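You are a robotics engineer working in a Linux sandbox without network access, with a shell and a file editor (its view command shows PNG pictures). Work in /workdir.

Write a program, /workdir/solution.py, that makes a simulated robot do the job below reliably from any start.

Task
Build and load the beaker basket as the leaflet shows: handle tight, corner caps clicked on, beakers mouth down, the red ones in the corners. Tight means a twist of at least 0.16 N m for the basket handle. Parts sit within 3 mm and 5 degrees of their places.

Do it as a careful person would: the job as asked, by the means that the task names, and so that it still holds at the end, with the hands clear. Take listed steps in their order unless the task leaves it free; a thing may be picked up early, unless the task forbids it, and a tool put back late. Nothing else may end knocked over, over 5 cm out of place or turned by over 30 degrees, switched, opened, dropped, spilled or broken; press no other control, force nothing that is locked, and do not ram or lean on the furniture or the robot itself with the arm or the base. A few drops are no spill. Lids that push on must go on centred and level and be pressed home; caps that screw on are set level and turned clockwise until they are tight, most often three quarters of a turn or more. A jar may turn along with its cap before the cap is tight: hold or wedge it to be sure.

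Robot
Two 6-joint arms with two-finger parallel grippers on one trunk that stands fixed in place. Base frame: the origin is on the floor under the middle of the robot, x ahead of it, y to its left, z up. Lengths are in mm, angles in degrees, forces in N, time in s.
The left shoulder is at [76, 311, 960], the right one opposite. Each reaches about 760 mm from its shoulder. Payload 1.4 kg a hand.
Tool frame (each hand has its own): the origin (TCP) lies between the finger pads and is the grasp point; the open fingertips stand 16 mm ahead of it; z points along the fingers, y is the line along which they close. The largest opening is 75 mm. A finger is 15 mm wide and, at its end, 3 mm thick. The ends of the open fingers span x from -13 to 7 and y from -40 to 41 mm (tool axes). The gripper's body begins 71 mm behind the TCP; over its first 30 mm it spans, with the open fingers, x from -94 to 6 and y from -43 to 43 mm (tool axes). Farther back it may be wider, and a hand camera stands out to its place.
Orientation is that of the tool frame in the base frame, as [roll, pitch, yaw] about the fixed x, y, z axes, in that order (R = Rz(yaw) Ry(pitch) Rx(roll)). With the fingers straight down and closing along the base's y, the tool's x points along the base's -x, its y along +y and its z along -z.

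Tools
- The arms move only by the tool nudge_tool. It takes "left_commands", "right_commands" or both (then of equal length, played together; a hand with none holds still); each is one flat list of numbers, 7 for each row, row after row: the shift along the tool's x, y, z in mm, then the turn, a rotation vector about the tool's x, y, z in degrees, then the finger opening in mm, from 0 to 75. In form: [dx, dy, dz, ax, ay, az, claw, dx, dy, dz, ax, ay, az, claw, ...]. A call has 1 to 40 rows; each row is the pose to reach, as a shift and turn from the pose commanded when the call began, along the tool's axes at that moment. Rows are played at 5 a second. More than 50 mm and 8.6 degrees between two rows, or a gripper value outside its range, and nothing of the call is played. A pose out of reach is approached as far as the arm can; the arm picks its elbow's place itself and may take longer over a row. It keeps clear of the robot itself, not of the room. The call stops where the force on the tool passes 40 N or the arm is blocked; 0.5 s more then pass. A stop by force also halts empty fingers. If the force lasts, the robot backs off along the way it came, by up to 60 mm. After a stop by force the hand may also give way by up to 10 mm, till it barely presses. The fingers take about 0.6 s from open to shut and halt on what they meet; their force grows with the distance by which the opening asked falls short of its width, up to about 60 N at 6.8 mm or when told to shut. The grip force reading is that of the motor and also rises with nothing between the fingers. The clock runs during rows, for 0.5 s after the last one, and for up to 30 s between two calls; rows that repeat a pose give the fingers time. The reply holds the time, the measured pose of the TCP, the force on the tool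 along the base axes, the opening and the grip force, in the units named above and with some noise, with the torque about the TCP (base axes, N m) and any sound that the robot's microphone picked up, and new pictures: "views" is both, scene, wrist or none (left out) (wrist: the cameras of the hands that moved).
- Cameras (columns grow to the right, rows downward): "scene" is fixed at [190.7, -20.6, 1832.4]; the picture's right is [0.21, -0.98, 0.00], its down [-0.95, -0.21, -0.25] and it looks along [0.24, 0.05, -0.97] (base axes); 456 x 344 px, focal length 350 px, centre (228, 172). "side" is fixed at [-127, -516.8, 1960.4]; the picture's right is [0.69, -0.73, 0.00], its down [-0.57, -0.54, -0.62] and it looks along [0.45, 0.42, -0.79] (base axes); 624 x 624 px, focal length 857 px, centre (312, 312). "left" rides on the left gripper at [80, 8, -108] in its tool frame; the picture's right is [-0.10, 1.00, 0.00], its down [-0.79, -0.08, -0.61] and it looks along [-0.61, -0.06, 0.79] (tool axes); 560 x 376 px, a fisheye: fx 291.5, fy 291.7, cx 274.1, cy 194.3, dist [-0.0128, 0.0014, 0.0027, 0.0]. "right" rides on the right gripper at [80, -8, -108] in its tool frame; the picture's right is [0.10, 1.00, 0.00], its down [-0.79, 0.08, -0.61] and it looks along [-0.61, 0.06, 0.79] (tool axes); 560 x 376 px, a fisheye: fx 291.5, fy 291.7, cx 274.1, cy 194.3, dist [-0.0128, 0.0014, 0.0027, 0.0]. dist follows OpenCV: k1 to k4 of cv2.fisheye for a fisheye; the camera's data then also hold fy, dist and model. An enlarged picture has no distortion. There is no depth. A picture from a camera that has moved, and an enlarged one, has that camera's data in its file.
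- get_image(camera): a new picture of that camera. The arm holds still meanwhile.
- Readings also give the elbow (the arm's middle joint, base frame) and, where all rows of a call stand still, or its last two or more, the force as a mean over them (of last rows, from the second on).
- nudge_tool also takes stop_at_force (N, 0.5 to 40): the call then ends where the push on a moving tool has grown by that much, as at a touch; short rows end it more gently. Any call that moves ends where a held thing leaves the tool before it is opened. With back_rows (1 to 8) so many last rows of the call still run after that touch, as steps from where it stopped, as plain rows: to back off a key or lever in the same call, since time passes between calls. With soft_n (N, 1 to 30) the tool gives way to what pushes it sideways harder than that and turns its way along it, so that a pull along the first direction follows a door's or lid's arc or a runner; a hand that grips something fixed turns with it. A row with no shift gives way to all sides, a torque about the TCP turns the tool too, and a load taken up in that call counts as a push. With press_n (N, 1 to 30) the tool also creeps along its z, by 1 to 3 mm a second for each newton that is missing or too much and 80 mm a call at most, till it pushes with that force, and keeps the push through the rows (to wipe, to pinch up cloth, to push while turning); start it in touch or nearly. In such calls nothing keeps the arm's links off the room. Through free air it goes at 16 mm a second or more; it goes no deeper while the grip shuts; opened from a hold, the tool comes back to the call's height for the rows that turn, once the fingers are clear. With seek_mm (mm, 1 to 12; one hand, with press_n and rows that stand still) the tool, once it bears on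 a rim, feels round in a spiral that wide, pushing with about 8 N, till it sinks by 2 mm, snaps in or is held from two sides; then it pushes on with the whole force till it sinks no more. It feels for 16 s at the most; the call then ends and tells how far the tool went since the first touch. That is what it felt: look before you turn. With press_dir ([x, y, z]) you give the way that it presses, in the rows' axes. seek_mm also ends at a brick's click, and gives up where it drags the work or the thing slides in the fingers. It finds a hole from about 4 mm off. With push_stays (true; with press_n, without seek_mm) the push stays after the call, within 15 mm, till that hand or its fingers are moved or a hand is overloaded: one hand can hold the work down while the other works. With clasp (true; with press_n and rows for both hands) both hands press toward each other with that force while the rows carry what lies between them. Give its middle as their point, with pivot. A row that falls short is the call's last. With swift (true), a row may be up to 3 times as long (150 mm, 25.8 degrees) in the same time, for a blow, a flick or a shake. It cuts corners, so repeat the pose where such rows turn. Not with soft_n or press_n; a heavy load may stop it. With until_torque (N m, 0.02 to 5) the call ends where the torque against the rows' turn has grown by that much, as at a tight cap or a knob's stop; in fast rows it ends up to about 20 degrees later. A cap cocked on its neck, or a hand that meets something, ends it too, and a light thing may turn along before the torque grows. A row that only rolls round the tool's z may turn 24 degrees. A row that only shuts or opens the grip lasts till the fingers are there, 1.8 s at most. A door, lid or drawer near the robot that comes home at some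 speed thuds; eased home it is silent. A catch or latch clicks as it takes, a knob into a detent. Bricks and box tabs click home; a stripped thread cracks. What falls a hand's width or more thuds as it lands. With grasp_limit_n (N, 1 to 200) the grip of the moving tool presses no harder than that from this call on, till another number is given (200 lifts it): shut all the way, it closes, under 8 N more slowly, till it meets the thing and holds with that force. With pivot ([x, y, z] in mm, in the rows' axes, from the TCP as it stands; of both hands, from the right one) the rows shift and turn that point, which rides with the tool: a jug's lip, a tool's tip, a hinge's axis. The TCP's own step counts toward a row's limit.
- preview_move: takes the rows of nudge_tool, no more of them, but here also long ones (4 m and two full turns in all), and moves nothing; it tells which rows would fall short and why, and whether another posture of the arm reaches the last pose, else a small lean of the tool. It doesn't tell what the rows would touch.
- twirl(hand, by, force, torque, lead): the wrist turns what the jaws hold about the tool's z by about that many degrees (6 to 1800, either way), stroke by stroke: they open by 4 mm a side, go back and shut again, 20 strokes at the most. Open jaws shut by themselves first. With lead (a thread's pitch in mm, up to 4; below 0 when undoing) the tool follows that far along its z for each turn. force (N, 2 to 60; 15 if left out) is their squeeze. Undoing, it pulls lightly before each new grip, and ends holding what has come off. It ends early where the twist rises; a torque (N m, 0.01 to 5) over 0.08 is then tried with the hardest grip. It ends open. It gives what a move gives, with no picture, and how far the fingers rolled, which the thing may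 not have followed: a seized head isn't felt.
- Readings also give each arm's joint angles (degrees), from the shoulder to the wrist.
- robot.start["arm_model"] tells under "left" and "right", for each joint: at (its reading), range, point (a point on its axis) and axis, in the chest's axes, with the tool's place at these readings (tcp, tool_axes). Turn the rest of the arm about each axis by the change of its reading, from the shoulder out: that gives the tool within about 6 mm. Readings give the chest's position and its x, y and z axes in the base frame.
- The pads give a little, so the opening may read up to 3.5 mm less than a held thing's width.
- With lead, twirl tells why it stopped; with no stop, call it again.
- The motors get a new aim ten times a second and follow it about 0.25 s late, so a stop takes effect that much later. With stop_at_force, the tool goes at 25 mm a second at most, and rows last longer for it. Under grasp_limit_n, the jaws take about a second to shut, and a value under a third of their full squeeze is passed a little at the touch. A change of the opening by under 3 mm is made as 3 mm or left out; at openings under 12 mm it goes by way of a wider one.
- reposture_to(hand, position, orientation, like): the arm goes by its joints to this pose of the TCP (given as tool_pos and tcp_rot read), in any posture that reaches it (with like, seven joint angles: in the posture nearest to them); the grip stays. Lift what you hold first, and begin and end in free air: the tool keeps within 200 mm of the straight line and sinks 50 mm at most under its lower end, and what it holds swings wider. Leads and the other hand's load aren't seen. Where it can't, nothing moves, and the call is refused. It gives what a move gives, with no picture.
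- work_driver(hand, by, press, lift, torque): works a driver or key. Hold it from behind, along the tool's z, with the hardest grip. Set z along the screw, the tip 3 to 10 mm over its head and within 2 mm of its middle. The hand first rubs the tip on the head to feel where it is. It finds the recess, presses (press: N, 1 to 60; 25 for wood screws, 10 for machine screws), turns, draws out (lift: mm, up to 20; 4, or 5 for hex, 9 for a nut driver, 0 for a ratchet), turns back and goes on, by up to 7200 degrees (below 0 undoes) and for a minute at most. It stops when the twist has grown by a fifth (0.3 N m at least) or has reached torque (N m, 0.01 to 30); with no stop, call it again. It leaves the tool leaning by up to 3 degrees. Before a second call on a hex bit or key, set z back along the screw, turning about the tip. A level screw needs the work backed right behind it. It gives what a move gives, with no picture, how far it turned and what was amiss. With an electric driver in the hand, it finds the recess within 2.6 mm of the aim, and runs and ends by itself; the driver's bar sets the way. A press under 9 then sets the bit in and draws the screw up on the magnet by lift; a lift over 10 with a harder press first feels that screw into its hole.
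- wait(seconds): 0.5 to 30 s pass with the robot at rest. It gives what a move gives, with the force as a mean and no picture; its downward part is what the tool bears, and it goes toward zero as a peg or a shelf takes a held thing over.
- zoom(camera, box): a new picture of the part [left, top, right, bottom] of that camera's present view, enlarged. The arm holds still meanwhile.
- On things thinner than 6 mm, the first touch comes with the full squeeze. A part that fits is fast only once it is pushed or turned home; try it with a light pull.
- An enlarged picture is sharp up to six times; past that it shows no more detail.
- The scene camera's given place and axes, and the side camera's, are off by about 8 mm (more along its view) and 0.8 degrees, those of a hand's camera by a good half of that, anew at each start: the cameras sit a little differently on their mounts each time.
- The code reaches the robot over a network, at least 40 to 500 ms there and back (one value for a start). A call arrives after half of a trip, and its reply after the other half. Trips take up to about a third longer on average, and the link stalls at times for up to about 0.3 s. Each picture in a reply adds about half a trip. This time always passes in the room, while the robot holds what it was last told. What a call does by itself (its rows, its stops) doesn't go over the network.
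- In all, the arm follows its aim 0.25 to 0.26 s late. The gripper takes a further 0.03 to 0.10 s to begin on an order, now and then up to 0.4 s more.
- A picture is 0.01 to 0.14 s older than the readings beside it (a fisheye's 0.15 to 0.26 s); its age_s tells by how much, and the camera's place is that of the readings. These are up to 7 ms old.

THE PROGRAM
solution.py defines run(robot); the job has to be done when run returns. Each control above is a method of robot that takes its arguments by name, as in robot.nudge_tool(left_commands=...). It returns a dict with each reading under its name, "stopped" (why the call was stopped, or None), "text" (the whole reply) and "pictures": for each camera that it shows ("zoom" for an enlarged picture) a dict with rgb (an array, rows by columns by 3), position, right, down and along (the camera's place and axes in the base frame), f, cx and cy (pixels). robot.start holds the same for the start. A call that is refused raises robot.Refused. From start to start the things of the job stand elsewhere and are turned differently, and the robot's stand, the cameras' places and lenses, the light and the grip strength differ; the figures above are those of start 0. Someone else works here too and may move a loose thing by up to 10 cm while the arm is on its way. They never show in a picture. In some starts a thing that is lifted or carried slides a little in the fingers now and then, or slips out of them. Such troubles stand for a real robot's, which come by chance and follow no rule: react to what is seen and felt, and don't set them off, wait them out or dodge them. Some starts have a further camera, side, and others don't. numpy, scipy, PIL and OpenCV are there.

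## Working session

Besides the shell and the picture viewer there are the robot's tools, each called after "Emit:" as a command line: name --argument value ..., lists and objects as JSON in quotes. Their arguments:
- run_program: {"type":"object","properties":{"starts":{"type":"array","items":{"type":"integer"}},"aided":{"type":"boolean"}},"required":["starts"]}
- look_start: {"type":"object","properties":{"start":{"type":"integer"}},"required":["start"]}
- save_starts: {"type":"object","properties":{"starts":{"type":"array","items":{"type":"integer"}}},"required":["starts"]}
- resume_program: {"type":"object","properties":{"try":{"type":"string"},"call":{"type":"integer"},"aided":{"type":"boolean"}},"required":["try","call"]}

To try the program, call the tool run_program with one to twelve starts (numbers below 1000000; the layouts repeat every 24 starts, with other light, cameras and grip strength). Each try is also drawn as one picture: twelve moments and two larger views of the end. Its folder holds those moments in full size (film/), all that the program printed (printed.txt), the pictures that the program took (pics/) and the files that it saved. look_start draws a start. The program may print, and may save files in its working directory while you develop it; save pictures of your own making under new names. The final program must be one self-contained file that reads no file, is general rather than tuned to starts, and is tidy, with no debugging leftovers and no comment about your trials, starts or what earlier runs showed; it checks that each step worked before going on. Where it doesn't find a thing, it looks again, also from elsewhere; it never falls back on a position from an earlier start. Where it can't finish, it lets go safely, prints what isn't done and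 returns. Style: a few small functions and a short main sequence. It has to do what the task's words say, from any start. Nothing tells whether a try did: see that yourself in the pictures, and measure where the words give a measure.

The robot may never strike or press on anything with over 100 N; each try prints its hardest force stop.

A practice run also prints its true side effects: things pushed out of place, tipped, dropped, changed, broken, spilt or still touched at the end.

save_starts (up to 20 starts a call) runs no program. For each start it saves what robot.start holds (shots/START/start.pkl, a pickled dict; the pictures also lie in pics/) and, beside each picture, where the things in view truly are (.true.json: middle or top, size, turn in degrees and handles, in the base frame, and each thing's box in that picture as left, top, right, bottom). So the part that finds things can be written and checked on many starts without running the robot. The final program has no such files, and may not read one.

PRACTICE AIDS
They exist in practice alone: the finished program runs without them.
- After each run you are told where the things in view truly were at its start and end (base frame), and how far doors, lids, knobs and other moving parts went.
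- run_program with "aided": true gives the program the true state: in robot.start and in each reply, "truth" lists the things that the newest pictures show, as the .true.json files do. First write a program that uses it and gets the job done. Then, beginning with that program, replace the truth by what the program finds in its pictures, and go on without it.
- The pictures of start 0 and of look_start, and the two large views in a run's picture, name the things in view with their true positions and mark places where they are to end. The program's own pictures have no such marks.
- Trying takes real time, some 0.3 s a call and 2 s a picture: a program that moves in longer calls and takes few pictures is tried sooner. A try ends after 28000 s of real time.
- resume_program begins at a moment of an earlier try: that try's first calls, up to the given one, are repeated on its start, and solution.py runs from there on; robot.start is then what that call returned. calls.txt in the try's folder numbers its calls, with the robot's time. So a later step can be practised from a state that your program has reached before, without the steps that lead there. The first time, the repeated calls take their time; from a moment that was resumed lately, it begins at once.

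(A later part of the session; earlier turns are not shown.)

```bash
cd /workdir && cat src/a_head.py src/c_shapes.py src/e_parts.py; cat dev/dbg.py dev/x1.py dev/x5.py dev/mk.sh
```

```text
"""Builds and loads the beaker basket: dividers, handle, corner caps, beakers.

All places are in the basket's frame (origin on the table under its middle). Each arm measures
its own errors on pictures of the basket; the parts are found as outlines in the pictures.
"""
from collections import Counter
from contextlib import suppress

import cv2
import numpy as np
from scipy.spatial import cKDTree
from scipy.spatial.transform import Rotation

cv2.setNumThreads(1)


class Trouble(Exception):
    """A step did not work out."""


# ---------------------------------------------------------------- shapes

def box(z0, z1, half_x, half_y, x=0, y=0):
    return x, y, z0, z1, half_x, half_y, 0, 0


def cone(z0, z1, r0, r1, x=0, y=0):
    return x, y, z0, z1, 0, 0, r0, r1


FLOOR, RIM, WALL, PITCH, SLOT, CELL, POST, PEG, BOSS, STUD = 6, 50, 91, 12.714, 31, 62, 100, 60, 10, 24
CORNERS = [(1, -1), (1, 1), (-1, -1), (-1, 1)]
SIDES = [(1, 0), (0, -1), (0, 1), (-1, 0)]
DIVIDER, BEAKER = [box(0, 52, 90, 2)], [cone(0, 72, 24.5, 18)]
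SHAPES = {
    'yellow': DIVIDER, 'teal': DIVIDER, 'red': BEAKER, 'blue': BEAKER,
    'green': [cone(0, 16, 9.75, 9.75), cone(16, 19, 9.75, 6.9)],
    'black': [cone(0, 15, 12.8, 12.8), cone(15, 22, 12.8, 7.6), cone(22, 78.5, 7.6, 7.6), cone(78.5, 87, 7.6, 15.5),
              cone(87, 101.5, 15.5, 15.5), cone(101.5, 105, 15.5, 13.2)],
    'basket': [box(0, RIM, 2, WALL + 4, x=s * (WALL + 2)) for s in (-1, 1)]
    + [box(0, RIM, WALL + 4, 2, y=s * (WALL + 2)) for s in (-1, 1)]
    + [cone(0, top, r, r, a * POST, b * POST) for a, b in CORNERS for top, r in ((RIM, 9.3), (PEG, 4.9))]
    + [cone(0, BOSS, 14, 14), cone(0, STUD, 4, 4), box(0, FLOOR, WALL, WALL)],
}


def ring(count):
    angle = np.arange(count) * 2 * np.pi / count
    return np.c_[np.cos(angle), np.sin(angle), np.zeros(count)]


def vertices(piece):
    x, y, z0, z1, half_x, half_y, r0, r1 = piece
    if r0:
        return np.vstack([ring(40) * r0 + (x, y, z0), ring(40) * r1 + (x, y, z1)])
    return np.array([(x + a * half_x, y + b * half_y, z) for a, b in CORNERS for z in (z0, z1)], float)


class Thing:
    """A union of boxes and cones at a pose."""

    def __init__(self, kind, T=np.eye(4), pieces=None):
        self.kind, self.pose = kind, T
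        self.pieces = np.array(SHAPES[kind] if pieces is None else pieces, float)
        self.hulls = [vertices(piece) for piece in self.pieces]
        self.height = self.pieces[:, 3].max()
        self.radius = norm(np.vstack(self.hulls) - Z * self.height / 2).max()
        self.round = bool(self.pieces[0, 6])

    @property
    def centre(self):
        return apply(self.pose, Z * self.height / 2)

    def points(self):
        return apply(self.pose, np.vstack(self.hulls))

    def skin(self):
        """Points spread over the surface, in the thing's own frame."""
        if self.round:
            ends = [(hull[:40:5], hull[40::5]) for hull in self.hulls]
            return np.vstack([a + (b - a) * t for a, b in ends for t in np.linspace(.1, .9, int(np.ptp([a, b], 0)[0, 2] / 18) + 2)])
        return np.array([(x, 0, z) for x in np.linspace(-88, 88, 13) for z in (2, 18, 34, 50)])

    def distance(self, P):
        """Signed distance of points from the surface."""
        Q = apply(inv(self.pose), P)[..., None, :]
        x, y, z0, z1, half_x, half_y, r0, r1 = self.pieces.T
        a, b = np.abs(Q[..., 0] - x) - half_x, np.abs(Q[..., 1] - y) - half_y
        side = np.hypot(np.maximum(a, 0), np.maximum(b, 0)) + np.minimum(np.maximum(a, b), 0)
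        side -= r0 + (r1 - r0) * np.clip((Q[..., 2] - z0) / (z1 - z0), 0, 1)
        end = np.maximum(z0 - Q[..., 2], Q[..., 2] - z1)
        return (np.hypot(np.maximum(side, 0), np.maximum(end, 0)) + np.minimum(np.maximum(side, end), 0)).min(-1)

    def may_hide(self, other, eye):
        ray = other.centre - eye
        along = np.clip((self.centre - eye) @ ray / (ray @ ray), 0, 1)
        return norm(eye + along * ray - self.centre) < self.radius + other.radius

    def hides(self, P, eye):
        """Which points the pieces' boxes hide from the eye."""
        x, y, z0, z1, half_x, half_y, r0, r1 = self.pieces.T
        r = .4 * (r0 + r1) - .3
        low, high = np.c_[x - half_x - r, y - half_y - r, z0], np.c_[x + half_x + r, y + half_y + r, z1 - .3]
        back = inv(self.pose)
        Q = apply(back, P)[:, None]
        ray = apply(back, eye) - Q + 1e-7
        a, b = (low - Q) / ray, (high - Q) / ray
        return (np.minimum(np.maximum(a, b).min(2), 1) > np.maximum(np.minimum(a, b).max(2), 0)).any(1)


LEAFLET = Thing('leaflet', pose(turn(1, 25), (185, -10, 0)), [box(0, 260, 10, 200, 10)])
RACK = Thing('rack', pose(p=(65, -206, 0)), [box(0, 24, 70, 66)])


# ---------------------------------------------------------------- the parts in pictures

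def outline(thing, view):
    """Points of the thing's outline in a view, with the picture normals that point inward."""
    found, rims = [], []
    for hull in thing.hulls:
        P = apply(thing.pose, hull)
        if view.scale(P).max() > view.f / 20:
            return np.zeros((0, 3)), np.zeros((0, 2))
        P = P[cv2.convexHull(view.px(P).astype('f4'), returnPoints=False)[:, 0]]
        uv, after = view.px(P), np.roll(P, -1, 0)
        inward = unit(np.roll(uv, -1, 0) - uv)[:, ::-1] * (-1, 1)
        length = np.r_[0, np.cumsum(norm(np.cross(after - P, unit(P - view.eye))))]
        at = np.interp(np.arange(.5, length[-1], 1.5 if thing.height < 30 else 3), length, np.arange(len(length)))
        edge = at.astype(int)
        found.append((P[edge] + (after - P)[edge] * (at - edge)[:, None], inward[edge]))
        rims.append((inward, (uv * inward).sum(1)))
    P, inward = map(np.vstack, zip(*found))
    beyond = view.px(P) - inward
    free = np.all([(beyond @ normal.T - level).min(1) < 0 for normal, level in rims], 0)
    return P[free], inward[free]


def top_rim(thing, view):
    """Points round the flat top of a round part, with their picture normals."""
    P = apply(thing.pose, thing.hulls[-1][40:])[::1 if thing.height > 30 else 2]
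    uv = view.px(P)
    return P, unit(np.roll(uv, 1, 0) - np.roll(uv, -1, 0))[:, ::-1] * (-1, 1)


def refit(thing, views, others, reaches, spread):
    """Moves the thing onto its outline in the views; gives the share of the outline that agrees, and its length.

    The share of a hidden thing is a half. From close by a flat top mirrors the room and loses its hue, so its rim is found by brightness.
    """
    def edges_at(T, reach):
        thing.pose, found = T, [np.zeros((0, 9))]
        for view in views:
            P, inward = outline(thing, view)
            parts = [(view.mask(thing.kind), P, inward, True)]
            if thing.round and thing.kind != 'black' and T[2, 2] > .9 and view.near:
                below = apply(inv(T), P)[:, 2] < thing.height - 1.5
                parts = [(view.mask(thing.kind), P[below], inward[below], True), (view.grey, *top_rim(thing, view), False)]
            for image, P, normal, signed in parts:
                seen = view.shows(P, [other for other in others if other.may_hide(thing, view.eye)])
                if seen.any():
                    found.append(find_edges(view, image, P[seen], normal[seen], signed, reach, .1))
                    found[-1][:, 8] = np.maximum(found[-1][:, 8], .4 if view.near else .8)
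        return np.vstack(found)

    thing.pose, _, agree = fit(thing.pose, thing.centre, edges_at, reaches, spread)
    return (agree.sum() + 2.5) / (len(agree) + 5), len(agree)


def resting_spread(thing, shift):
    """How far a thing that rests on the table may be from its guess, as an information matrix."""
    level = turn(2, np.degrees(np.arctan2(thing.pose[1, 0], thing.pose[0, 0])))
    tilts = (1, 1) if thing.round and abs(thing.pose[2, 2]) > .9 else (4, 4) if thing.round else (10, 1)
    axes = np.kron(np.eye(2), level)
    return axes @ np.diag(1 / np.square([shift, shift, 1.2 if thing.round else 3, *tilts, shift])) @ axes.T


def resting_poses(kind, fallen):
    """The ways in which a thing may rest with its middle over the origin."""
    yaws = np.arange(0, 360, 10)
    if kind in ('yellow', 'teal'):
        yaws = np.arange(-90, 90, 3)
        ways = [turn(2, yaws) @ turn(0, roll) for roll in (0, 15, -15, 32, -32) + (90, -90, 60, -60) * fallen]
    elif kind == 'black':
        ways = [turn(2, yaws) @ turn(1, 88)] + [turn(2, [0])] * fallen
    else:
        ways = [turn(2, [0])] + [turn(2, yaws) @ turn(1, 90 if kind == 'green' else 95), turn(0, [180])] * fallen
    thing = Thing(kind)
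    for R in ways:
        T = pose(R, -R @ thing.centre)
        yield shifted(T, Z * (4 * (not thing.round) - apply(T[0], np.vstack(thing.hulls))[:, 2].min()))


def likeness(kind, views, others):
    """A function that tells how well points in space match the kind's colour in all views that have them."""
    images = []
    for view in views:
        if kind == 'black':
            mask, hidden = blur(view.mask(kind), view.detail * 3), view.cover(view.screens, 2)
        else:
            mask = cv2.dilate(view.mask(kind), np.ones((3, 3)))
            hidden = view.cover([*view.screens, *others]) & (mask < .3) | view.cover([o for o in others if o.kind == kind], 2)
        for colour in HUES:
            hidden |= (view.mask(colour) > .4) & (colour != kind)
        images.append((view, np.where(hidden, 0, mask).astype('f4'), (~hidden).astype('f4')))

    def rate(P):
        total, count = np.zeros(P.shape[:-1]), np.full(P.shape[:-1], .5)
        for view, mask, free in images:
            uv, framed = view.px(P), view.frames(P)
            total += sample(mask, uv) * framed
            count += sample(free, uv) * framed
        return total / count
    return rate


def guesses(kind, rate, basket, fallen):
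    """Resting poses all over the table and in the basket, the likeliest first."""
    model = Thing(kind)
    skin, ends = model.skin(), np.vstack(model.hulls)[::5 if model.round else 1]
    rim = ends - 4 * unit(ends - model.centre)
    shell = ends + 8 * unit((ends - model.centre) * (1, 1, .1))
    shell = shell[model.distance(shell) > 4]
    grid = np.mgrid[-205:300 if fallen else 250:3, -325:440 if fallen else 340:3, 0:1].reshape(3, -1).T
    grid[np.abs(apply(inv(basket.pose), grid)).max(1) < WALL, 2] = FLOOR
    poses = []
    for T in resting_poses(kind, fallen):
        value = rate(grid + apply(T[0], model.centre))
        places = grid[np.argsort(-value)[:min((value > .12).sum(), 4000 if kind == 'black' else 800)]]
        few = [P[np.linspace(1, len(P) - 2, 4).astype(int)] for P in (skin, shell)]
        value = np.array([rate(places[:, None] + P) @ np.repeat([1, -.5], 4) for P in apply(T, np.vstack(few))]).T
        place, way = np.unravel_index(np.argsort(-value, None)[:700], value.shape)
        poses.append(shifted(T[way], places[place]))
    T = np.concatenate(poses)
    value = np.array([1, .6, -.8]) @ [rate(apply(T, P)).mean(1) for P in (skin, rim, shell)]
    return T[np.argsort(-value)[:(value > .2).sum()]]


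def search(kind, views, others, fallen=False):
    """The likeliest thing of a kind that the views show apart from the others, the basket first, or None."""
    rate, tried, best = likeness(kind, views, others), [], (.38, None)
    for T in guesses(kind, rate, others[0], fallen):
        thing = Thing(kind, T)
        if any(norm(thing.points() - before).mean() < 8 for before in tried) or any(overlap(thing, o) for o in others):
            continue
        tried.append(thing.points())
        share, length = refit(thing, views, others, (8, 5, 3, 3), resting_spread(thing, 10))
        likely = rate(apply(thing.pose, thing.skin())).mean()
        if share > best[0] and length > 20 and likely > .2 and not any(overlap(thing, other) for other in others):
            best = share, thing
        if len(tried) >= (2 if best[0] > .75 else 5 if best[0] > .55 else 10):
            break
    return best[1]


def overlap(thing, other):
    """Whether a good part of the thing lies in the other."""
    if norm(thing.centre - other.centre) > 200:
        return False
    slack = 4 if not other.round and other.kind == thing.kind else 0
    return (other.distance(apply(thing.pose, thing.skin())) < slack).mean() > .15



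# ================================================================ development hooks
import pickle, time, traceback
np.set_printoptions(precision=2, suppress=True, linewidth=220)
OUT = open('out.txt', 'w'); LOG = []; VIEWS = []; STATE = {}
real_print = print; T00 = time.time()
def P(*a): real_print('%6.1f' % STATE.get('t', 0), *a, file=OUT, flush=True)
def keep(view, tag):
    d = dict(tag=tag, pose=view.pose, told=view.told, f=view.f, middle=view.middle, t=STATE.get('t', 0), png=cv2.imencode('.png', view.rgb)[1], screens=[(s.kind, s.pose, s.pieces) for s in view.screens])
    with open('views.pkl', 'ab') as f: pickle.dump(d, f)
    STATE['nv'] = STATE.get('nv', -1) + 1; return STATE['nv']
def wrap(owner, name):
    def deco(f):
        old = getattr(owner, name) if owner else globals()[name]
        new = lambda *a, **k: f(old, *a, **k)
        setattr(owner, name, new) if owner else globals().__setitem__(name, new)
    return deco
@wrap(Arm, 'read')
def _(old, s, r):
    old(s, r); STATE['t'] = r.get('clock', 0)
    if r.get('stopped'): P('STOP', s.side, r['stopped'], r[s.side + '_ft_force'], r[s.side + '_ft_torque'], s.width)
    for line in r.get('text', '').splitlines():
        if not line.startswith(('left', 'right', 'clock', 'chest', 'stopped', 'heard')) and s.q is not None and r is not s.robot.start: P('TEXT', line[:200])
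    if STATE['t'] > STATE.get('limit', 2300) or STATE.get('prints', 0) > STATE.get('maxprints', 9): STATE['limit'] = STATE['maxprints'] = 1e9; raise SystemExit('dev limit')
    if 'heard' in r: P('KEY heard', repr(r['heard']))
@wrap(Arm, 'send')
def _(old, s, c, **k):
    q0 = s.q
    try: old(s, c, **k)
    finally: LOG.append(dict(what='send', side=s.side, t=STATE['t'], c=np.array(c), q0=q0, q=s.q, w=s.width, claw=s.claw, fr=s.friction.copy(), F=np.r_[s.reply[s.side + '_ft_force'], s.reply[s.side + '_ft_torque']]))
@wrap(Arm, 'learn')
def _(old, s, view, known):
    e = offset(view.pose, s.camera(s.q, s.slack, s.model), s.tool[:3, 3]); old(s, view, known)
    LOG.append(dict(what='learn', side=s.side, q=s.q, slack=s.slack, C=view.pose, known=known, base=s.base, mount=s.mount, model=s.model.copy())); P('learn', s.side, len(s.sightings), e)
job = run
def print(*a): STATE['prints'] = STATE.get('prints', 0) + 1; P('PRINT', *a); real_print('%.0f' % STATE.get('t', 0), *[str(x)[:70] for x in a])
@wrap(None, 'stroke')
def _(old, arm, h, tilt, yaws, twists):
    n = len(twists); m = len(LOG)
    try: return old(arm, h, tilt, yaws, twists)
    finally:
        P('  STROKE', (100 * np.array(twists[n:])).round().astype(int), 'Fz', np.array([e['F'][2] for e in LOG[m:]]).round().astype(int))
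        if 'truth' in arm.robot.start: P('  TRUE', [(t['centre'], t['yaw'], t['tilt']) for t in truth('handle') + truth('divider')[:1]])
@wrap(None, 'best_stroke')
def _(old, *a):
    r = old(*a); P('STROKES', r[0].side, r[1], r[2][[0, -1]]); return r
@wrap(None, 'locate_basket')
def _(old, *a):
    r = old(*a); STATE.setdefault('shares', []).append(r[1]); return r
@wrap(None, 'sits')
def _(old, thing, place):
    r = old(thing, place); P('  SITS' if r else '  OFF', thing.kind, thing.centre - place.centre, 'tilt %.1f' % np.degrees(np.arccos(min(1, thing.pose[2, 2])))); return r
def run(robot):
    STATE['robot'] = robot = Counted(robot)
    try: main(robot)
    except BaseException: P(traceback.format_exc()); real_print(traceback.format_exc()[-300:])
    finally:
        pickle.dump(LOG, open('log.pkl', 'wb')); P('cpu', time.process_time(), 'MB', __import__('resource').getrusage(0).ru_maxrss // 1024, 'wall', time.time() - T00)
def truth(kind=None):
    r = STATE['robot'].get_image(camera='scene'); t = r.get('truth') or []; t = t['things'] if isinstance(t, dict) else t
    return [x for x in t if kind is None or kind in x['name']]
@wrap(None, 'refit')
def _(old, thing, views, others, reaches, spread):
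    T = thing.pose; r = old(thing, views, others, reaches, spread)
    if not STATE.get('seeking'):
        if STATE.get('lastviews') is not views: STATE['lastviews'] = views; STATE['ids'] = [keep(v, 'close') for v in views]
        P('  refit', thing.kind, STATE['ids'], '%.2f %d' % r, 'at', thing.centre, 'moved', offset(thing.pose, T, thing.centre))
        LOG.append(dict(what='refit', t=STATE['t'], kind=thing.kind, ids=STATE['ids'], T0=T, T=thing.pose, others=[(o.kind, o.pose, o.pieces) for o in others], reaches=reaches, spread=spread, share=r[0]))
    return r
@wrap(Cell, 'seek')
def _(old, s, views, fallen):
    ids = [keep(v, 'survey') for v in views] if not fallen else ''
    STATE['seeking'] = 1; old(s, views, fallen); STATE['seeking'] = 0; P('seek', fallen, ids, [(t.kind[:3], *t.centre.round().astype(int).tolist()) for t in s.loose])
    LOG.append(dict(what='seek', ids=ids, built=[(o.kind, o.pose) for o in s.built], loose=[(o.kind, o.pose) for o in s.loose]))
@wrap(Cell, 'plan')
def _(old, s, place):
    m = old(s, place); P('PLAN', m.thing.kind, m.place.pose[:3, 3], 'RELAY' * (m.place is not place), m.arm.side, 'from', m.thing.centre, 'tilt %.0f cost %.1f' % (np.degrees(np.arctan2(m.grip[0, 2], -m.grip[2, 2])), m.cost), 'at', apply(m.grip, PAD), 'rooms', np.array(m.rooms), 'open', m.opening, 'q', m.arm.solve(m.start @ m.grip).round(), m.arm.solve(m.end @ m.grip).round()); return m
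@wrap(Arm, 'align')
def _(old, s, goal, point, *a):
    n = len(LOG); e0 = offset(goal, s.tool, apply(s.tool @ inv(goal), point)); old(s, goal, point, *a)
    P('  align', len(LOG) - n, 'calls', e0[:3], '->', offset(goal, s.tool, apply(s.tool @ inv(goal), point)))
def where(s): return (s.tool @ s.held[0])[:3, 3] if s.held else apply(s.tool, PAD)
@wrap(Arm, 'line')
def _(old, s, goal, *a, **k):
    old(s, goal, *a, **k); P('  line', where(s), 'err', offset(s.tool, np.reshape(goal, (-1, 4, 4))[-1], where(s)))
@wrap(Arm, 'push')
def _(old, s, force, *a, **k):
    w = where(s); old(s, force, *a, **k); P('  push', force, w, '->', where(s), 'F', s.sounds)
@wrap(Arm, 'grip')
def _(old, s, *a, **k):
    old(s, *a, **k); P('  grip', a, s.width, s.reply[s.side + '_grip_force'])
class Counted:
    def __init__(s, r): s.r, s.start, s.Refused = r, r.start, r.Refused
    def __getattr__(s, name):
        def call(**k):
            STATE['calls'] = STATE.get('calls', 0) + 1; r = getattr(s.r, name)(**k); STATE['text'] = r.get('text'); return r
        return call
def tdump(t): return dict(t.__dict__)
def tload(d): t = Thing.__new__(Thing); t.__dict__.update(d); return t
LISTS = ('loose', 'built', 'places')
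def checkpoint(c, step=None):
    n = STATE['calls']; P('CHECKPOINT', n, step)
    pickle.dump(dict(start={k: v for k, v in c.robot.start.items()} if 'ck' not in STATE else STATE['ck'], arms=[{k: v for k, v in a.__dict__.items() if k not in ('robot', 'held', 'reply', 'lens')} | dict(reply={k: v for k, v in a.reply.items() if k != 'pictures'}, lens={k: v for k, v in a.lens.items() if k != 'rgb'}) for a in c.arms], held=[a.held and (a.held[0], tdump(a.held[1])) for a in c.arms], step=step,
        clicked=[c.places.index(p) for p in c.clicked], rest={k: v for k, v in c.__dict__.items() if k not in ('robot', 'arms', 'basket', 'clicked') + LISTS}, lists={k: list(map(tdump, getattr(c, k))) for k in LISTS}, basket=tdump(c.basket)), open(f'ck{n}.pkl', 'wb'))
    STATE.setdefault('ck', f'ck{n}.pkl')
def restore(robot, run, n):
    d = pickle.load(open(f'/workdir/runs/{run}/ck{n}.pkl', 'rb')); c = Cell.__new__(Cell); robot.start = d['start'] if isinstance(d['start'], dict) else pickle.load(open(f'/workdir/runs/{run}/' + d['start'], 'rb'))['start']; STATE['calls'] = n; STATE['step'] = d['step']
    c.robot, c.arms, c.basket = robot, [], tload(d['basket']); c.__dict__.update(d['rest']); c.__dict__.update({k: list(map(tload, v)) for k, v in d['lists'].items()})
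    c.clicked = [c.places[i] for i in d.get('clicked', [])]
    for a, h in zip(d['arms'], d['held']):
        A = Arm.__new__(Arm); A.__dict__.update(a); A.robot = robot; A.held = h and (h[0], tload(h[1])); c.arms.append(A)
    return c
@wrap(Cell, 'follow_basket')
def _(old, s):
    T = s.basket.pose; STATE['shares'] = []; r = old(s); sh = STATE['shares']
    if s.basket.pose is not T or len(sh) > 1: P('  BASKET', offset(s.basket.pose, np.eye(4), np.zeros(3))[[0, 1, 5]], 'share %.2f %.2f' % (sh[0], max(sh)), len(sh))
    return r
@wrap(None, 'fill')
def _(old, c, place):
    checkpoint(c, c.places.index(place)); old(c, place)
@wrap(None, 'tighten')
def _(old, c, h):
    checkpoint(c, 'tighten'); old(c, h)
def true_near(c, thing):
    t = truth()
    if not t: return
    if 'B' not in STATE: STATE['B'] = np.r_[np.round((inv(c.arms[0].stand(c.arms[0].model))[:2, 3] + c.arms[0].foot[:2] - (45, 40)) / 50) * 50 + (45, 40), 742]
    x = min(t, key=lambda x: norm(x['centre'] - STATE['B'] - thing.centre)); P('  TRUE', x['name'], x['centre'] - STATE['B'], 'yaw', x['yaw'], 'tilt', x['tilt'])
@wrap(None, 'release')
def _(old, c, move):
    thing = move.thing
    try: old(c, move)
    finally:
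        if 'truth' in c.robot.start: true_near(c, thing)
def main(robot): job(robot)
def seek_call(arm, press=8, wide=5):
    d = arm.tool[:3, :3].T @ -Z; t0 = STATE['t']
    r = arm.robot.nudge_tool(**{arm.side + '_commands': [0, 0, 0, 0, 0, 0, 0.] * 5}, press_n=press, seek_mm=wide, press_dir=d.tolist())
    arm.read(r); arm.sounds += r.get('heard', ''); P('  SEEK', r['stopped'], '%.1f s' % (STATE['t'] - t0), where(arm)); arm.reset(arm.q)
def main(robot):
    c = Cell(robot); c.register_cameras(); P('cameras', list(c.cameras))
    for arm in c.arms: c.calibrate(arm)
    c.survey(); c.early_moves = lambda: []
    n = sum(t['centre'][1] for t in truth('beaker')); STATE['limit'] = 900
    key = robot.start['right_tool_pos'][0] > 305
    order = [5, 8] if key else [7, 6]
    for k in order:
        place = c.places[k]; move = c.plan(place); arm = move.arm
        if move.place is not place: continue
        take(c, move); arm.line(shifted(arm.tool, LIFT * Z), .6); carry(c, move, 30); arm.sounds = ''
        offs = [(0, 0), (2, 0), (-2, 0), (0, 2.5), (3.5, 0), (-3.5, 0)] if k < 7 else [(2, 1), (-2.5, -2.5), (2, -2), (0, 0)]
        for off in offs:
            for method in 'ABS':
                if 'snap' in arm.sounds: break
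                beside = pose(p=(*off, 0)); hover(c, move, 12.5, .6, beside); e0 = (arm.tool @ arm.held[0] - move.end)[:3, 3]; B0 = c.basket.pose
                foot = arm.held[0][:3, 3]; hs = []
                try:
                    if method == 'A':
                        arm.push(-4 * Z, foot, np.zeros((2, 3))); hs.append((arm.tool @ arm.held[0] - move.end)[:3, 3])
                        arm.push(-5 * Z, foot, circling(3, 3))
                    if method == 'B':
                        arm.push(-2.5 * Z, foot, circling(2.5, 2)); hs.append((arm.tool @ arm.held[0] - move.end)[:3, 3])
                        arm.push(-4 * Z, foot, circling(5, 3))
                    if method == 'S': seek_call(arm)
                except Trouble as t: P('trouble', t)
                measure_held(c, arm)
                P('TRIAL', k, method, off, 'from', e0, *hs, 'to', (arm.tool @ arm.held[0] - move.end)[:3, 3], 'basket', offset(c.basket.pose, B0, np.zeros(3))[[0, 1, 5]], arm.sounds)
                if 'snap' not in arm.sounds: arm.line(holding(move, 17), .4)
        if 'snap' not in arm.sounds:
            try: set_cap(c, move)
            except Trouble as t: P('trouble', t); return
        c.clicked.append(place); release(c, move); c.book(move.thing, place)
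    let_go(c)
#!/bin/bash
cd /workdir; cat src/[a-z]_*.py > solution.py; if [ -n "$1" ]; then cat dev/dbg.py >> solution.py; for f in "$@"; do cat dev/$f.py >> solution.py; done; fi; python3 -m py_compile solution.py; wc -l solution.py
```

```bash
cd /workdir && cat src/b_geometry.py src/d_views.py; ls runs | tail -30; grep -h "TRIAL" runs/022_*/out.txt | grep -v " S (" | head -70
```

```text
# ---------------------------------------------------------------- geometry

X, Y, Z = np.eye(3)
DOWN = np.diag([-1., 1, -1])


def turn(axis, angle):
    """Rotation matrices about a coordinate axis (0, 1, 2), for any shape of angles in degrees."""
    a = np.radians(np.asarray(angle, float))
    R = np.zeros(a.shape + (3, 3))
    i, j = (axis + 1) % 3, (axis + 2) % 3
    R[..., axis, axis] = 1
    R[..., i, i] = R[..., j, j] = np.cos(a)
    R[..., j, i] = np.sin(a)
    R[..., i, j] = -np.sin(a)
    return R


def rot(v):
    return cv2.Rodrigues(np.radians(np.asarray(v, float)))[0]


def rotvec(R):
    return np.degrees(Rotation.from_matrix(R).as_rotvec())


def pose(R=np.eye(3), p=(0, 0, 0)):
    R, p = np.asarray(R, float), np.asarray(p, float)
    T = np.zeros(np.broadcast_shapes(R.shape[:-2], p.shape[:-1]) + (4, 4))
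    T[..., :3, :3], T[..., :3, 3], T[..., 3, 3] = R, p, 1
    return T


def inv(T):
    return np.linalg.inv(T)


def apply(T, P):
    return np.asarray(P, float) @ np.swapaxes(T[..., :3, :3], -1, -2) + (T[..., None, :3, 3] if T.ndim > 2 else T[:3, 3])


def shifted(T, d):
    return pose(p=d) @ T


def nudged(T, x, centre):
    """T turned by x[3:] about centre and shifted by x[:3]."""
    R = rot(x[3:6])
    return pose(R, centre - R @ centre + x[:3]) @ T


def offset(A, B, centre):
    """The nudge about centre that takes pose B to pose A."""
    D = A @ inv(B)
    return np.r_[apply(D, centre) - centre, rotvec(D[:3, :3])]


def unit(v):
    return v / (np.linalg.norm(v, axis=-1, keepdims=True) + 1e-9)


def norm(v):
    return np.linalg.norm(v, axis=-1)


def aim(yaw, tilt, lean=0):
    """Fingers down, then turned by yaw, tilted away from the camera's side and leant sideways."""
    return turn(2, yaw) @ DOWN @ turn(1, -np.asarray(tilt, float)) @ turn(0, lean)


# ---------------------------------------------------------------- the arm's links

SHOULDER, UPPER, FORE, WRIST, HAND = 20., 264., np.array([245., 0, 60]), 74., np.array([44., 0, 166.3])
JOINTS = [0, 1, 3, 4, 5, 6]


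def links(q, sign):
    """Tool pose, joint points and joint axes from the shoulder's foot; sign is 1 for the right arm."""
    q = np.asarray(q, float)
    R0 = turn(2, sign * q[..., 0])
    R3 = R0 @ turn(1, q[..., 1:4].sum(-1) - 180)
    R4 = R3 @ turn(0, sign * (90 - q[..., 4]))
    R = R4 @ turn(2, -sign * q[..., 5]) @ DOWN
    p1 = R0 @ (SHOULDER * X)
    p2 = p1 + R0 @ turn(1, q[..., 1]) @ (UPPER * Z)
    p3 = p2 + R0 @ turn(1, q[..., 1] + q[..., 2] - 90) @ FORE
    p4 = p3 - R3 @ (WRIST * Z)
    axes = [sign * R0[..., 2]] + [R0[..., 1]] * 3 + [-sign * R3[..., 0], -sign * R4[..., 2]]
    return pose(R, p4 + R @ HAND), np.stack([0 * p1, p1, p2, p3, p4, p4], -2), np.stack(axes, -2)


def solve_links(T, sign):
    """Joint angles for tool poses, elbow up; an elbow angle of 0 marks a pose out of reach."""
    w = T[..., :3, 3] - T[..., :3, :3] @ HAND
    yaw = np.degrees(np.arctan2(w[..., 1], w[..., 0]))
    M = turn(2, -yaw) @ T[..., :3, :3] @ DOWN
    pitch = np.arctan2(M[..., 0, 2], M[..., 2, 2])
    r = np.hypot(w[..., 0], w[..., 1]) - SHOULDER + WRIST * np.sin(pitch)
    h = w[..., 2] + WRIST * np.cos(pitch)
    fore = norm(FORE)
    c = (r * r + h * h - UPPER ** 2 - fore ** 2) / (2 * UPPER * fore)
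    bend = np.arccos(np.clip(c, -1, 1))
    q1 = np.degrees(np.arctan2(r, h) - np.arctan2(fore * np.sin(bend), UPPER + fore * np.cos(bend)))
    q2 = np.degrees(bend + np.arctan2(FORE[2], FORE[0]))
    return np.stack([sign * yaw, q1, np.where(c < 1, q2, 0), np.degrees(pitch) + 180 - q1 - q2,
                     90 + sign * np.degrees(np.arcsin(np.clip(M[..., 1, 2], -1, 1))),
                     -sign * np.degrees(np.arctan2(M[..., 1, 0], M[..., 1, 1]))], -1)


# ---------------------------------------------------------------- pictures and edges

HUES = {'red': (.9, -.02), 'yellow': (.16, -1), 'green': (-.62, -.38), 'teal': (-.52, .04), 'blue': (-.48, .54)}
NEUTRAL = (.05, -.08)


def blur(image, sigma):
    return cv2.GaussianBlur(image, (0, 0), sigma)


def sample(image, uv):
    flat = np.ascontiguousarray(uv, 'f4').reshape(-1, 2)
    rows = np.resize(flat, (len(flat) // 1024 + 1, 1024, 2))
    values = cv2.remap(image, rows, None, cv2.INTER_LINEAR, borderMode=cv2.BORDER_REPLICATE)
    return values.ravel()[:len(flat)].reshape(uv.shape[:-1])


class View:
    """An enlarged picture with its camera's pose; screens are parts of the robot that are in the way."""

    def __init__(self, picture):
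        u, _, vt = np.linalg.svd(np.array([picture['right'], picture['down'], picture['along']]).T)
        self.told = self.pose = pose(u @ vt, picture['position'])
        self.f, self.middle = picture['f'], np.array([picture['cx'], picture['cy']]) - .5
        self.rgb, self.size = picture['rgb'], np.array(picture['rgb'].shape[1::-1])
        self.grey = np.log(blur(self.rgb.astype('f4'), .8) + 12).mean(2)
        self.screens, self.masks = [], {}

    @property
    def eye(self):
        return self.pose[:3, 3]

    @property
    def near(self):
        return self.eye[2] < 280

    @property
    def detail(self):
        """About how many pixels a millimetre on the table takes."""
        return self.f / max(1.2 * self.eye[2], 140)

    def scale(self, P):
        return self.f / np.maximum((P - self.eye) @ self.pose[:3, 2], 1)

    def px(self, P):
        return (P - self.eye) @ self.pose[:3, :2] * self.scale(P)[..., None] + self.middle

    def frames(self, P):
        uv = self.px(P)
        return ((uv > 3) & (uv < self.size - 4)).all(-1) & (self.scale(P) < self.f / 30)

    def shows(self, P, things=()):
        seen = self.frames(P)
        for thing in [*self.screens, *things]:
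            seen[seen] = ~thing.hides(P[seen], self.eye)
        return seen

    def cover(self, things, margin=0):
        """The pixels that these things take up."""
        image = np.zeros(self.grey.shape, 'u1')
        for thing in things:
            for hull in thing.hulls:
                uv = np.clip(self.px(apply(thing.pose, hull)), -9999, 9999)
                cv2.fillConvexPoly(image, cv2.convexHull(uv.round().astype('i4')), 1)
        return cv2.dilate(image, np.ones((2 * margin + 1,) * 2)) > 0

    def mask(self, kind):
        """How much each pixel looks like a part of this colour, from 0 to 1."""
        if kind not in self.masks and kind == 'black':
            span = int(80 * self.detail)
            self.masks[kind] = np.clip(.1 + cv2.blur(self.grey, (span, span)) - self.grey, 0, 1)
        elif kind not in self.masks:
            log = np.log(blur(self.rgb.astype('f4'), .8) + 12)
            tint = log[..., ::2] - log[..., 1:2]
            some = tint[::5, ::5]
            u, v = (tint - np.median(np.vstack([some[norm(some - NEUTRAL) < .35], NEUTRAL]), 0)).transpose(2, 0, 1)
            a, b = np.array(HUES[kind]) / np.dot(HUES[kind], HUES[kind])
            along, across = a * u + b * v, np.abs(a * v - b * u)
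            self.masks[kind] = np.clip(1.35 * along - 3 * np.maximum(across - .15, 0) - .15, 0, 1).astype('f4')
        return self.masks[kind]


def find_edges(view, image, P, normal, signed, reach, contrast):
    """Looks along picture normals for the nearest rise: (points, ways across, distances in mm, weights)."""
    scale = view.scale(P)
    step, t = np.maximum(reach * scale / 8, 1)[:, None], np.arange(-10., 11)
    uv = view.px(P)[:, None] + (step * t)[..., None] * normal[:, None]
    beside = normal[:, None, ::-1] * (1, -1)
    profile = sample(image, np.array([uv - beside, uv, uv + beside])).mean(0)
    rise = (profile[:, 2:] - profile[:, :-2]) / 2
    rise = np.where(np.reshape(signed, (-1, 1)), rise, np.abs(rise))
    a, b, c, t = rise[:, :-2], rise[:, 1:-1], rise[:, 2:], t[2:-2]
    near = (step * t / np.maximum(reach * scale, 2)[:, None]) ** 2
    weight = np.clip(b / contrast, 0, 1) * ((b >= a) & (b > c) & (near < 1.1))
    at = np.arange(len(P)), (weight * np.exp(-near)).argmax(1)
    found = t[at[1]] + np.clip(.5 * (a - c)[at] / np.minimum((a - 2 * b + c)[at], -1e-9), -.5, .5)
    way = normal @ view.pose[:3, :2].T
    ray = P - view.eye
    way -= np.outer((way * ray).sum(1) * scale / view.f, view.pose[:3, 2])
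    return np.c_[P, way, found * step[:, 0] / scale, weight[at], np.maximum(.25, .6 / scale)]


def fit(T, centre, edges_at, reaches, spread):
    """Moves pose T onto the edges that edges_at(T, reach) finds, held back by the spread of its first guess.

    Gives the pose, its information matrix, and how well each edge point agrees.
    """
    first, prior = T, np.diag(1 / np.square(np.asarray(spread, float))) if np.ndim(spread) == 1 else spread
    for reach in reaches:
        found = edges_at(T, reach)
        P, way, miss, weight, noise = found[:, :3], found[:, 3:6], *found[:, 6:9].T
        J = np.c_[way, np.radians(np.cross(P - centre, way))]
        moved, x = offset(T, first, centre), np.zeros(6)
        for share in (.6, .35, .2, .15):
            W = weight / (1 + ((miss - J @ x) / np.maximum(share * reach, 1.5 * noise)) ** 2) ** 2 / (4 * noise) ** 2
            known = J.T @ (J * W[:, None])
            x = np.linalg.solve(known + prior, J.T @ (W * miss) - prior @ moved)
        T = nudged(T, x, centre)
    return T, known, np.minimum(2 * weight, 1) * np.exp(-((miss - J @ x) / (2.5 * noise)) ** 2)


# ---------------------------------------------------------------- the basket in a picture

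def basket_edges():
    """Rows of point, way along the edge, way to its brighter side, and whether that side is sure."""
    def rows(P, along, bright, sure):
        return np.c_[P, np.broadcast_to(along, P.shape), np.broadcast_to(bright, P.shape), np.full(len(P), sure)]

    def line(x, z, bright, sure):
        return rows(np.linspace((x, -82, z), (x, 82, z), 30), Y, bright, sure)

    def circle(centre, r, count):
        return rows(centre + r * ring(count), np.cross(Z, ring(count)), -ring(count), 0)

    holes = np.array([(i, j, 0) for i in np.arange(-6.5, 7) for j in np.arange(-6.5, 7) if np.hypot(i, j) > 1.7])
    quarter = np.vstack([rows(holes * PITCH + (3.4, 0, FLOOR), Y, X, 1), line(WALL, RIM, X, 0), line(WALL + 4, RIM, -X, 0),
                         line(WALL, FLOOR, -X, 1), line(WALL + 4, 2, X, 1), circle((POST, POST, RIM), 9.3, 20),
                         circle((POST, POST, PEG), 3.7, 10), circle((0, 0, BOSS), 14, 5)])
    return np.vstack([np.c_[(quarter[:, :9].reshape(-1, 3) @ turn(2, a).T).reshape(-1, 9), quarter[:, 9]]
                      for a in (0, 90, 180, 270)])


BASKET_EDGES = basket_edges()


def basket_finder(view, basket, things):
    """A function that looks for the basket's edges in the view, for the basket at a pose near its known one."""
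    P, along, bright = [apply(basket.pose, BASKET_EDGES[:, :3] + way) for way in (0, BASKET_EDGES[:, 3:6], BASKET_EDGES[:, 6:9])]
    signed = (BASKET_EDGES[:, 9] > 0) | (((P - view.eye) * (bright - P)).sum(1) > 0)
    normal = unit(view.px(along) - view.px(P))[:, ::-1] * (1, -1)
    normal *= np.sign(((view.px(bright) - view.px(P)) * normal).sum(1))[:, None]
    seen = view.shows(P, [basket, *things])

    def edges_at(T, reach):
        return find_edges(view, view.grey, apply(T, BASKET_EDGES[seen, :3]), normal[seen], signed[seen], reach, .08)
    return edges_at


def match_basket(view, reaches, spread, basket=Thing('basket'), things=()):
    """Corrects the view's pose by the basket's edges; gives the information gained and the edges' agreement."""
    T, known, agree = fit(basket.pose, np.zeros(3), basket_finder(view, basket, things), reaches, spread)
    view.pose = basket.pose @ inv(T) @ view.pose
    return known, agree if len(agree) >= 30 else np.zeros(1)


def locate_basket(views, T, things):
    """The basket's pose on the table from a guess within a few millimetres, and how well its edges agree."""
    finders = [basket_finder(view, Thing('basket', T), things) for view in views]
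    T, _, agree = fit(T, T[:3, 3], lambda *at: np.vstack([finder(*at) for finder in finders]), (3, 2, 1.5), [9, 9, .01, .01, .01, 6])
    return T, agree.sum() / (len(agree) + 20)


def basket_guesses(views, T, reach):
    """The likeliest poses of a basket that has been pushed from pose T by up to reach."""
    edges = np.vstack([BASKET_EDGES[(np.abs(BASKET_EDGES[:, :2]).max(1) < WALL - 1)][::11],
                       BASKET_EDGES[(np.abs(BASKET_EDGES[:, :2]).max(1) > WALL - 1)][::5]])
    grid = np.mgrid[-reach:reach + 1:3, -reach:reach + 1:3, 0:1].reshape(3, -1).T
    poses, scores = T @ pose(turn(2, np.arange(-24, 25, 2))[:, None], grid), []
    for some in poses:
        sides = [apply(some, edges[:, :3] + way * edges[:, 6:9]) for way in (1.7, -1.7)]
        rise = np.array([sample(view.grey, view.px(sides[0])) - sample(view.grey, view.px(sides[1])) for view in views])
        scores.append(np.where(edges[:, 9] > 0, rise, np.abs(rise)).clip(-.25, .25).sum((0, 2)))
    return poses.reshape(-1, 4, 4)[np.argsort(-np.ravel(scores))[:25]]


def hole_lattice(view, half):
    """The floor's holes: their places on the floor plane as the view has it, and their rows and columns."""
    grid = np.stack([*np.mgrid[-half:half, -half:half], np.full((2 * half, 2 * half), FLOOR)], -1)
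    flat = sample(view.grey, view.px(grid))
    dark = blur(flat, 5) - blur(flat, 2.2)
    spots = grid[(dark == cv2.dilate(dark, np.ones((7, 7)))) & (dark > .03)].astype(float)
    spots = spots[view.shows(spots)][:, :2]
    if len(spots) < 30:
        return spots[:0], spots[:0]
    arms = spots[cKDTree(spots).query(spots, 5)[1][:, 1:]] - spots[:, None]
    order = np.argsort((np.degrees(np.arctan2(arms[..., 1], arms[..., 0])) + 45) % 360, 1)
    a, b, c, d = np.take_along_axis(arms, order[..., None], 1).transpose(1, 0, 2)
    even = (norm(a + c) < 2.5) & (norm(b + d) < 2.5) & (np.abs(np.log(norm(np.array([a, b])) / PITCH)) < .35).all(0)
    seeds = np.flatnonzero(even & (np.abs((unit(a) * unit(b)).sum(1)) < .35))
    crowd = (norm(spots[seeds, None] - spots[seeds]) < 40).sum(1)
    best = spots[:0], spots[:0]
    for i in seeds[np.argsort(-crowd)[:24:3]]:
        H = inv(np.r_[np.c_[(a - c)[i] / 2, (b - d)[i] / 2, spots[i]], [Z]])
        for radius in (1, 2, 3, 4, 6, 9, 13):
            cells = cv2.perspectiveTransform(spots[None], H)[0]
            on = (np.abs(cells - cells.round()).max(1) < .2) & (np.abs(cells.round()).max(1) <= radius)
            H = cv2.findHomography(spots[on], cells[on].round())[0] if on.sum() > 6 else None
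            if H is None:
                break
        on[on] = (norm(cells[on, None] - cells[on]) < 1.6).sum(1) > 3
        if H is not None and on.sum() > len(best[0]):
            best = spots[on], cells[on].round()
    return best


def find_basket(view, tilt, half=160):
    """Sets the pose of a view of the empty basket from a rough guess; gives what match_basket gives, or None."""
    spots, cells = hole_lattice(view, half)
    if len(spots) < 25:
        return None
    rays = unit(np.c_[spots, np.full(len(spots), FLOOR)] - view.eye)
    across = np.vstack([unit(np.cross(rays, Y)), unit(np.cross(rays, np.cross(rays, Y)))])
    holes = np.tile(np.c_[cells * PITCH, np.full(len(cells), FLOOR - 1)], (2, 1))

    def holes_at(T, reach):
        P = apply(T, holes)
        return np.c_[P, across, ((view.eye - P) * across).sum(1), np.ones(len(P)), np.full(len(P), .25)]

    guess = pose(p=np.r_[(spots - cells * PITCH).mean(0), 0])
    spread = [50, 50, 50, tilt, tilt, 20]
    lattice = inv(fit(guess, np.r_[spots.mean(0), 0], holes_at, (60, 20, 8, 5), spread)[0]) @ view.pose
    counts = [{k: (np.abs(column - k) < 7).mean() for k in np.arange(-6.5, 7)} for column in cells.T]
    rows, columns = [[k for k in count if count[k] > max(count.values()) - .15] for count in counts]
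    trials = []
    for i in rows:
        for j in columns:
            view.pose = shifted(lattice, (-i * PITCH, -j * PITCH, 0))
            agree = match_basket(view, (3, 2), spread)[1]
            trials.append(((agree - .35).sum(), view.pose))
    view.pose = max(trials, key=lambda trial: trial[0])[1]
    known, agree = match_basket(view, (3, 2, 1.5, 1), spread)
    return (known, agree) if agree.mean() > .5 and len(agree) > 200 else None


011_start7
012_start0
012_start3
013_start0
013_start3
014_start0
015_start0
016_start0
017_start0
017_start1
017_start3
018_start3
020_start0
020_start1
020_start2
020_start5
021_start0
021_start10
021_start12
021_start13
021_start17
021_start19
021_start22
021_start4
021_start6
021_start7
022_start0
022_start1
022_start17
022_start6
 159.9 TRIAL 7 A (2, 1) from [ 1.33  2.17 12.52] [0.01 0.83 6.2 ] to [ 1.22  0.64 -0.69] basket [0. 0. 0.] 
 189.0 TRIAL 7 B (2, 1) from [ 0.97  2.3  13.61] [-0.87 -0.77  6.63] to [1.36 0.43 1.43] basket [-5.81 -5.71  0.02] 
 244.4 TRIAL 7 A (-2.5, -2.5) from [-0.37 -3.7  13.58] [-3.4  -5.34  6.64] to [-3.14 -5.99  6.45] basket [0. 0. 0.] 
 263.9 TRIAL 7 B (-2.5, -2.5) from [-0.92 -3.48 13.75] [-4.17 -9.65  7.1 ] to [  5.87 -34.59  -1.9 ] basket [-2.68 10.37 -4.28] 
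 320.6 TRIAL 7 A (2, -2) from [ 2.13 -0.31 12.73] [-0.44 -2.43  6.78] to [-1.31 -3.08  5.56] basket [-0.  0. -0.] 
 340.9 TRIAL 7 B (2, -2) from [ 3.05  0.06 10.98] [ 1.07 -1.18  5.19] to [ 1.95  0.8  -1.48] basket [-7.29 -9.09  1.26] 
 393.6 TRIAL 7 A (0, 0) from [ 0.78 -0.72 10.16] [-0.35 -2.5   5.99] to [-0.71 -1.91  5.91] basket [0. 0. 0.] 
 413.9 TRIAL 7 B (0, 0) from [-1.02  0.19 13.38] [-3.17 -3.96  7.89] to [ -6.63 -27.64  -2.71] basket [ 4.3   5.81 -2.9 ] 
 597.5 TRIAL 6 A (0, 0) from [ 0.18 -0.04 12.02] [-0.98  0.28  8.74] to [ 0.95  0.02 -0.06] basket [-1.84  0.09  0.46] snap
 169.6 TRIAL 7 A (2, 1) from [1.69 2.31 9.79] [0.94 2.5  9.26] to [-0.05 -0.01  0.44] basket [-1.02  0.32 -0.44] snap
 227.2 TRIAL 6 A (0, 0) from [-0.44 -0.57 13.93] [-3.2   0.02  9.63] to [-2.55  0.13  9.23] basket [ 0.  0. -0.] 
 247.1 TRIAL 6 B (0, 0) from [-0.11 -0.17 11.53] [-0.31  0.38  7.38] to [-0.15 -0.09  0.48] basket [-1.21 -1.43 -0.08] snap
 159.3 TRIAL 5 A (0, 0) from [-0.59 -0.48 13.32] [-2.53 -1.29  8.68] to [-1.99 -1.1   8.77] basket [0. 0. 0.] 
 176.6 TRIAL 5 B (0, 0) from [ 0.34  0.09 10.76] [-0.28 -0.11  7.3 ] to [-0.18 -0.68  1.52] basket [-2.51  2.77  0.18] 
 240.5 TRIAL 5 A (2, 0) from [1.01 0.73 8.92] [0.19 0.36 1.2 ] to [1.25 1.66 1.33] basket [-0.85 -0.38 -0.44] 
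 256.5 TRIAL 5 B (2, 0) from [ 2.    1.5  11.78] [-5.17 -0.72  2.02] to [0.4  0.63 1.91] basket [-6.49  2.84 -0.16] 
 318.1 TRIAL 5 A (-2, 0) from [-0.89 -1.03 10.3 ] [-1.63 -0.96  9.5 ] to [ 0.04 -0.23  9.63] basket [ 0. -0. -0.] 
 332.2 TRIAL 5 B (-2, 0) from [-1.97 -1.    9.96] [-1.92 -1.05  9.07] to [0.9  1.17 2.03] basket [-5.11  0.28 -1.63] 
 375.2 TRIAL 5 A (0, 2.5) from [-1.55  2.15 11.91] [-2.82  1.57  9.47] to [-2.29  2.11  9.59] basket [0. 0. 0.] 
 397.4 TRIAL 5 B (0, 2.5) from [-1.51  2.28 10.97] [-1.58  2.26  9.26] to [ 1.62  2.69 -0.02] basket [-2.27 -2.98 -2.34] snap
 446.5 TRIAL 8 A (2, 1) from [ 3.16 -0.82 10.76] [ 1.05 -0.17  6.48] to [ 1.15 -1.25  0.43] basket [-1.16  1.26  0.28] 
 464.2 TRIAL 8 B (2, 1) from [ 2.5   0.07 10.75] [-2.1   0.14  4.55] to [ 0.89 -0.97  0.56] basket [-1.89  1.31  0.56] 
 538.5 TRIAL 8 A (-2.5, -2.5) from [-2.99 -1.41 14.41] [-5.91  0.38  8.33] to [-5.62 -0.12  8.24] basket [ 0.  0. -0.] 
 561.0 TRIAL 8 B (-2.5, -2.5) from [-3.64 -0.84 11.56] [-2.98 -1.64  8.17] to [ 2.59 -2.72  8.11] basket [ 0.  0. -0.] 
 603.3 TRIAL 8 A (2, -2) from [ 0.92 -2.28 10.26] [ 0.36 -1.48  7.01] to [ 1.2  -1.31  0.45] basket [-1.37  1.15  0.58] 
 621.0 TRIAL 8 B (2, -2) from [ 1.23 -2.69 12.31] [ 0.27 -2.84  7.88] to [ 0.52 -0.68  1.77] basket [ 3.14 -3.91  1.77] 
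 674.7 TRIAL 8 A (0, 0) from [ 0.39 -0.21 11.77] [-1.25  0.39  8.27] to [ 0.63 -0.79  1.25] basket [-0.5   0.4   0.17] 
 691.0 TRIAL 8 B (0, 0) from [ 0.3  -0.71 11.28] [-0.08 -1.64  7.68] to [ 0.54 -0.71  1.1 ] basket [-0.21 -1.22  2.  ] 
 174.7 TRIAL 5 A (0, 0) from [-0.61  0.33 13.11] [-2.93 -0.37  8.84] to [-2.7  -0.43  8.53] basket [0. 0. 0.] 
 198.4 TRIAL 5 B (0, 0) from [ 0.97  0.6  15.08] [-1.31 -0.27  7.18] to [ 0.24  0.33 -0.1 ] basket [-1.69  0.01 -0.38] snap
 254.9 TRIAL 8 A (2, 1) from [ 1.96 -0.27 11.17] [-0.14  0.59  7.39] to [ 0.9  -1.17 -0.21] basket [-1.83  1.59  0.13] 
 273.6 TRIAL 8 B (2, 1) from [ 3.09 -0.46 14.25] [ 0.91 -1.8   8.52] to [ 1.21 -1.42 -0.38] basket [-3.61 -0.96  2.18] 
 325.0 TRIAL 8 A (-2.5, -2.5) from [-3.15 -0.03 11.81] [-5.    0.76  7.66] to [-4.74  0.78  7.61] basket [0. 0. 0.] 
 343.5 TRIAL 8 B (-2.5, -2.5) from [-4.01 -0.35 13.37] [-5.5  -1.96  8.58] to [ 1.99 -0.52  5.77] basket [-4.64 -0.8   2.21] 
 395.1 TRIAL 8 A (2, -2) from [ 0.67 -2.17 13.83] [-1.72 -1.04  8.92] to [-2.29 -0.69  6.75] basket [-0.  0.  0.] 
 415.6 TRIAL 8 B (2, -2) from [ 1.03 -2.44 13.13] [-0.58 -3.5   8.52] to [ 1.96 -1.29  5.17] basket [-1.87 -2.41  1.74] 
 467.2 TRIAL 8 A (0, 0) from [-0.48  0.43 11.87] [-2.5   0.94  7.42] to [-2.15  1.19  7.3 ] basket [-0. -0. -0.] 
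 485.7 TRIAL 8 B (0, 0) from [-0.58  0.37 11.73] [-0.57  0.45  7.84] to [ 0.99 -1.22  0.02] basket [-7.47  4.27  1.87] 
```

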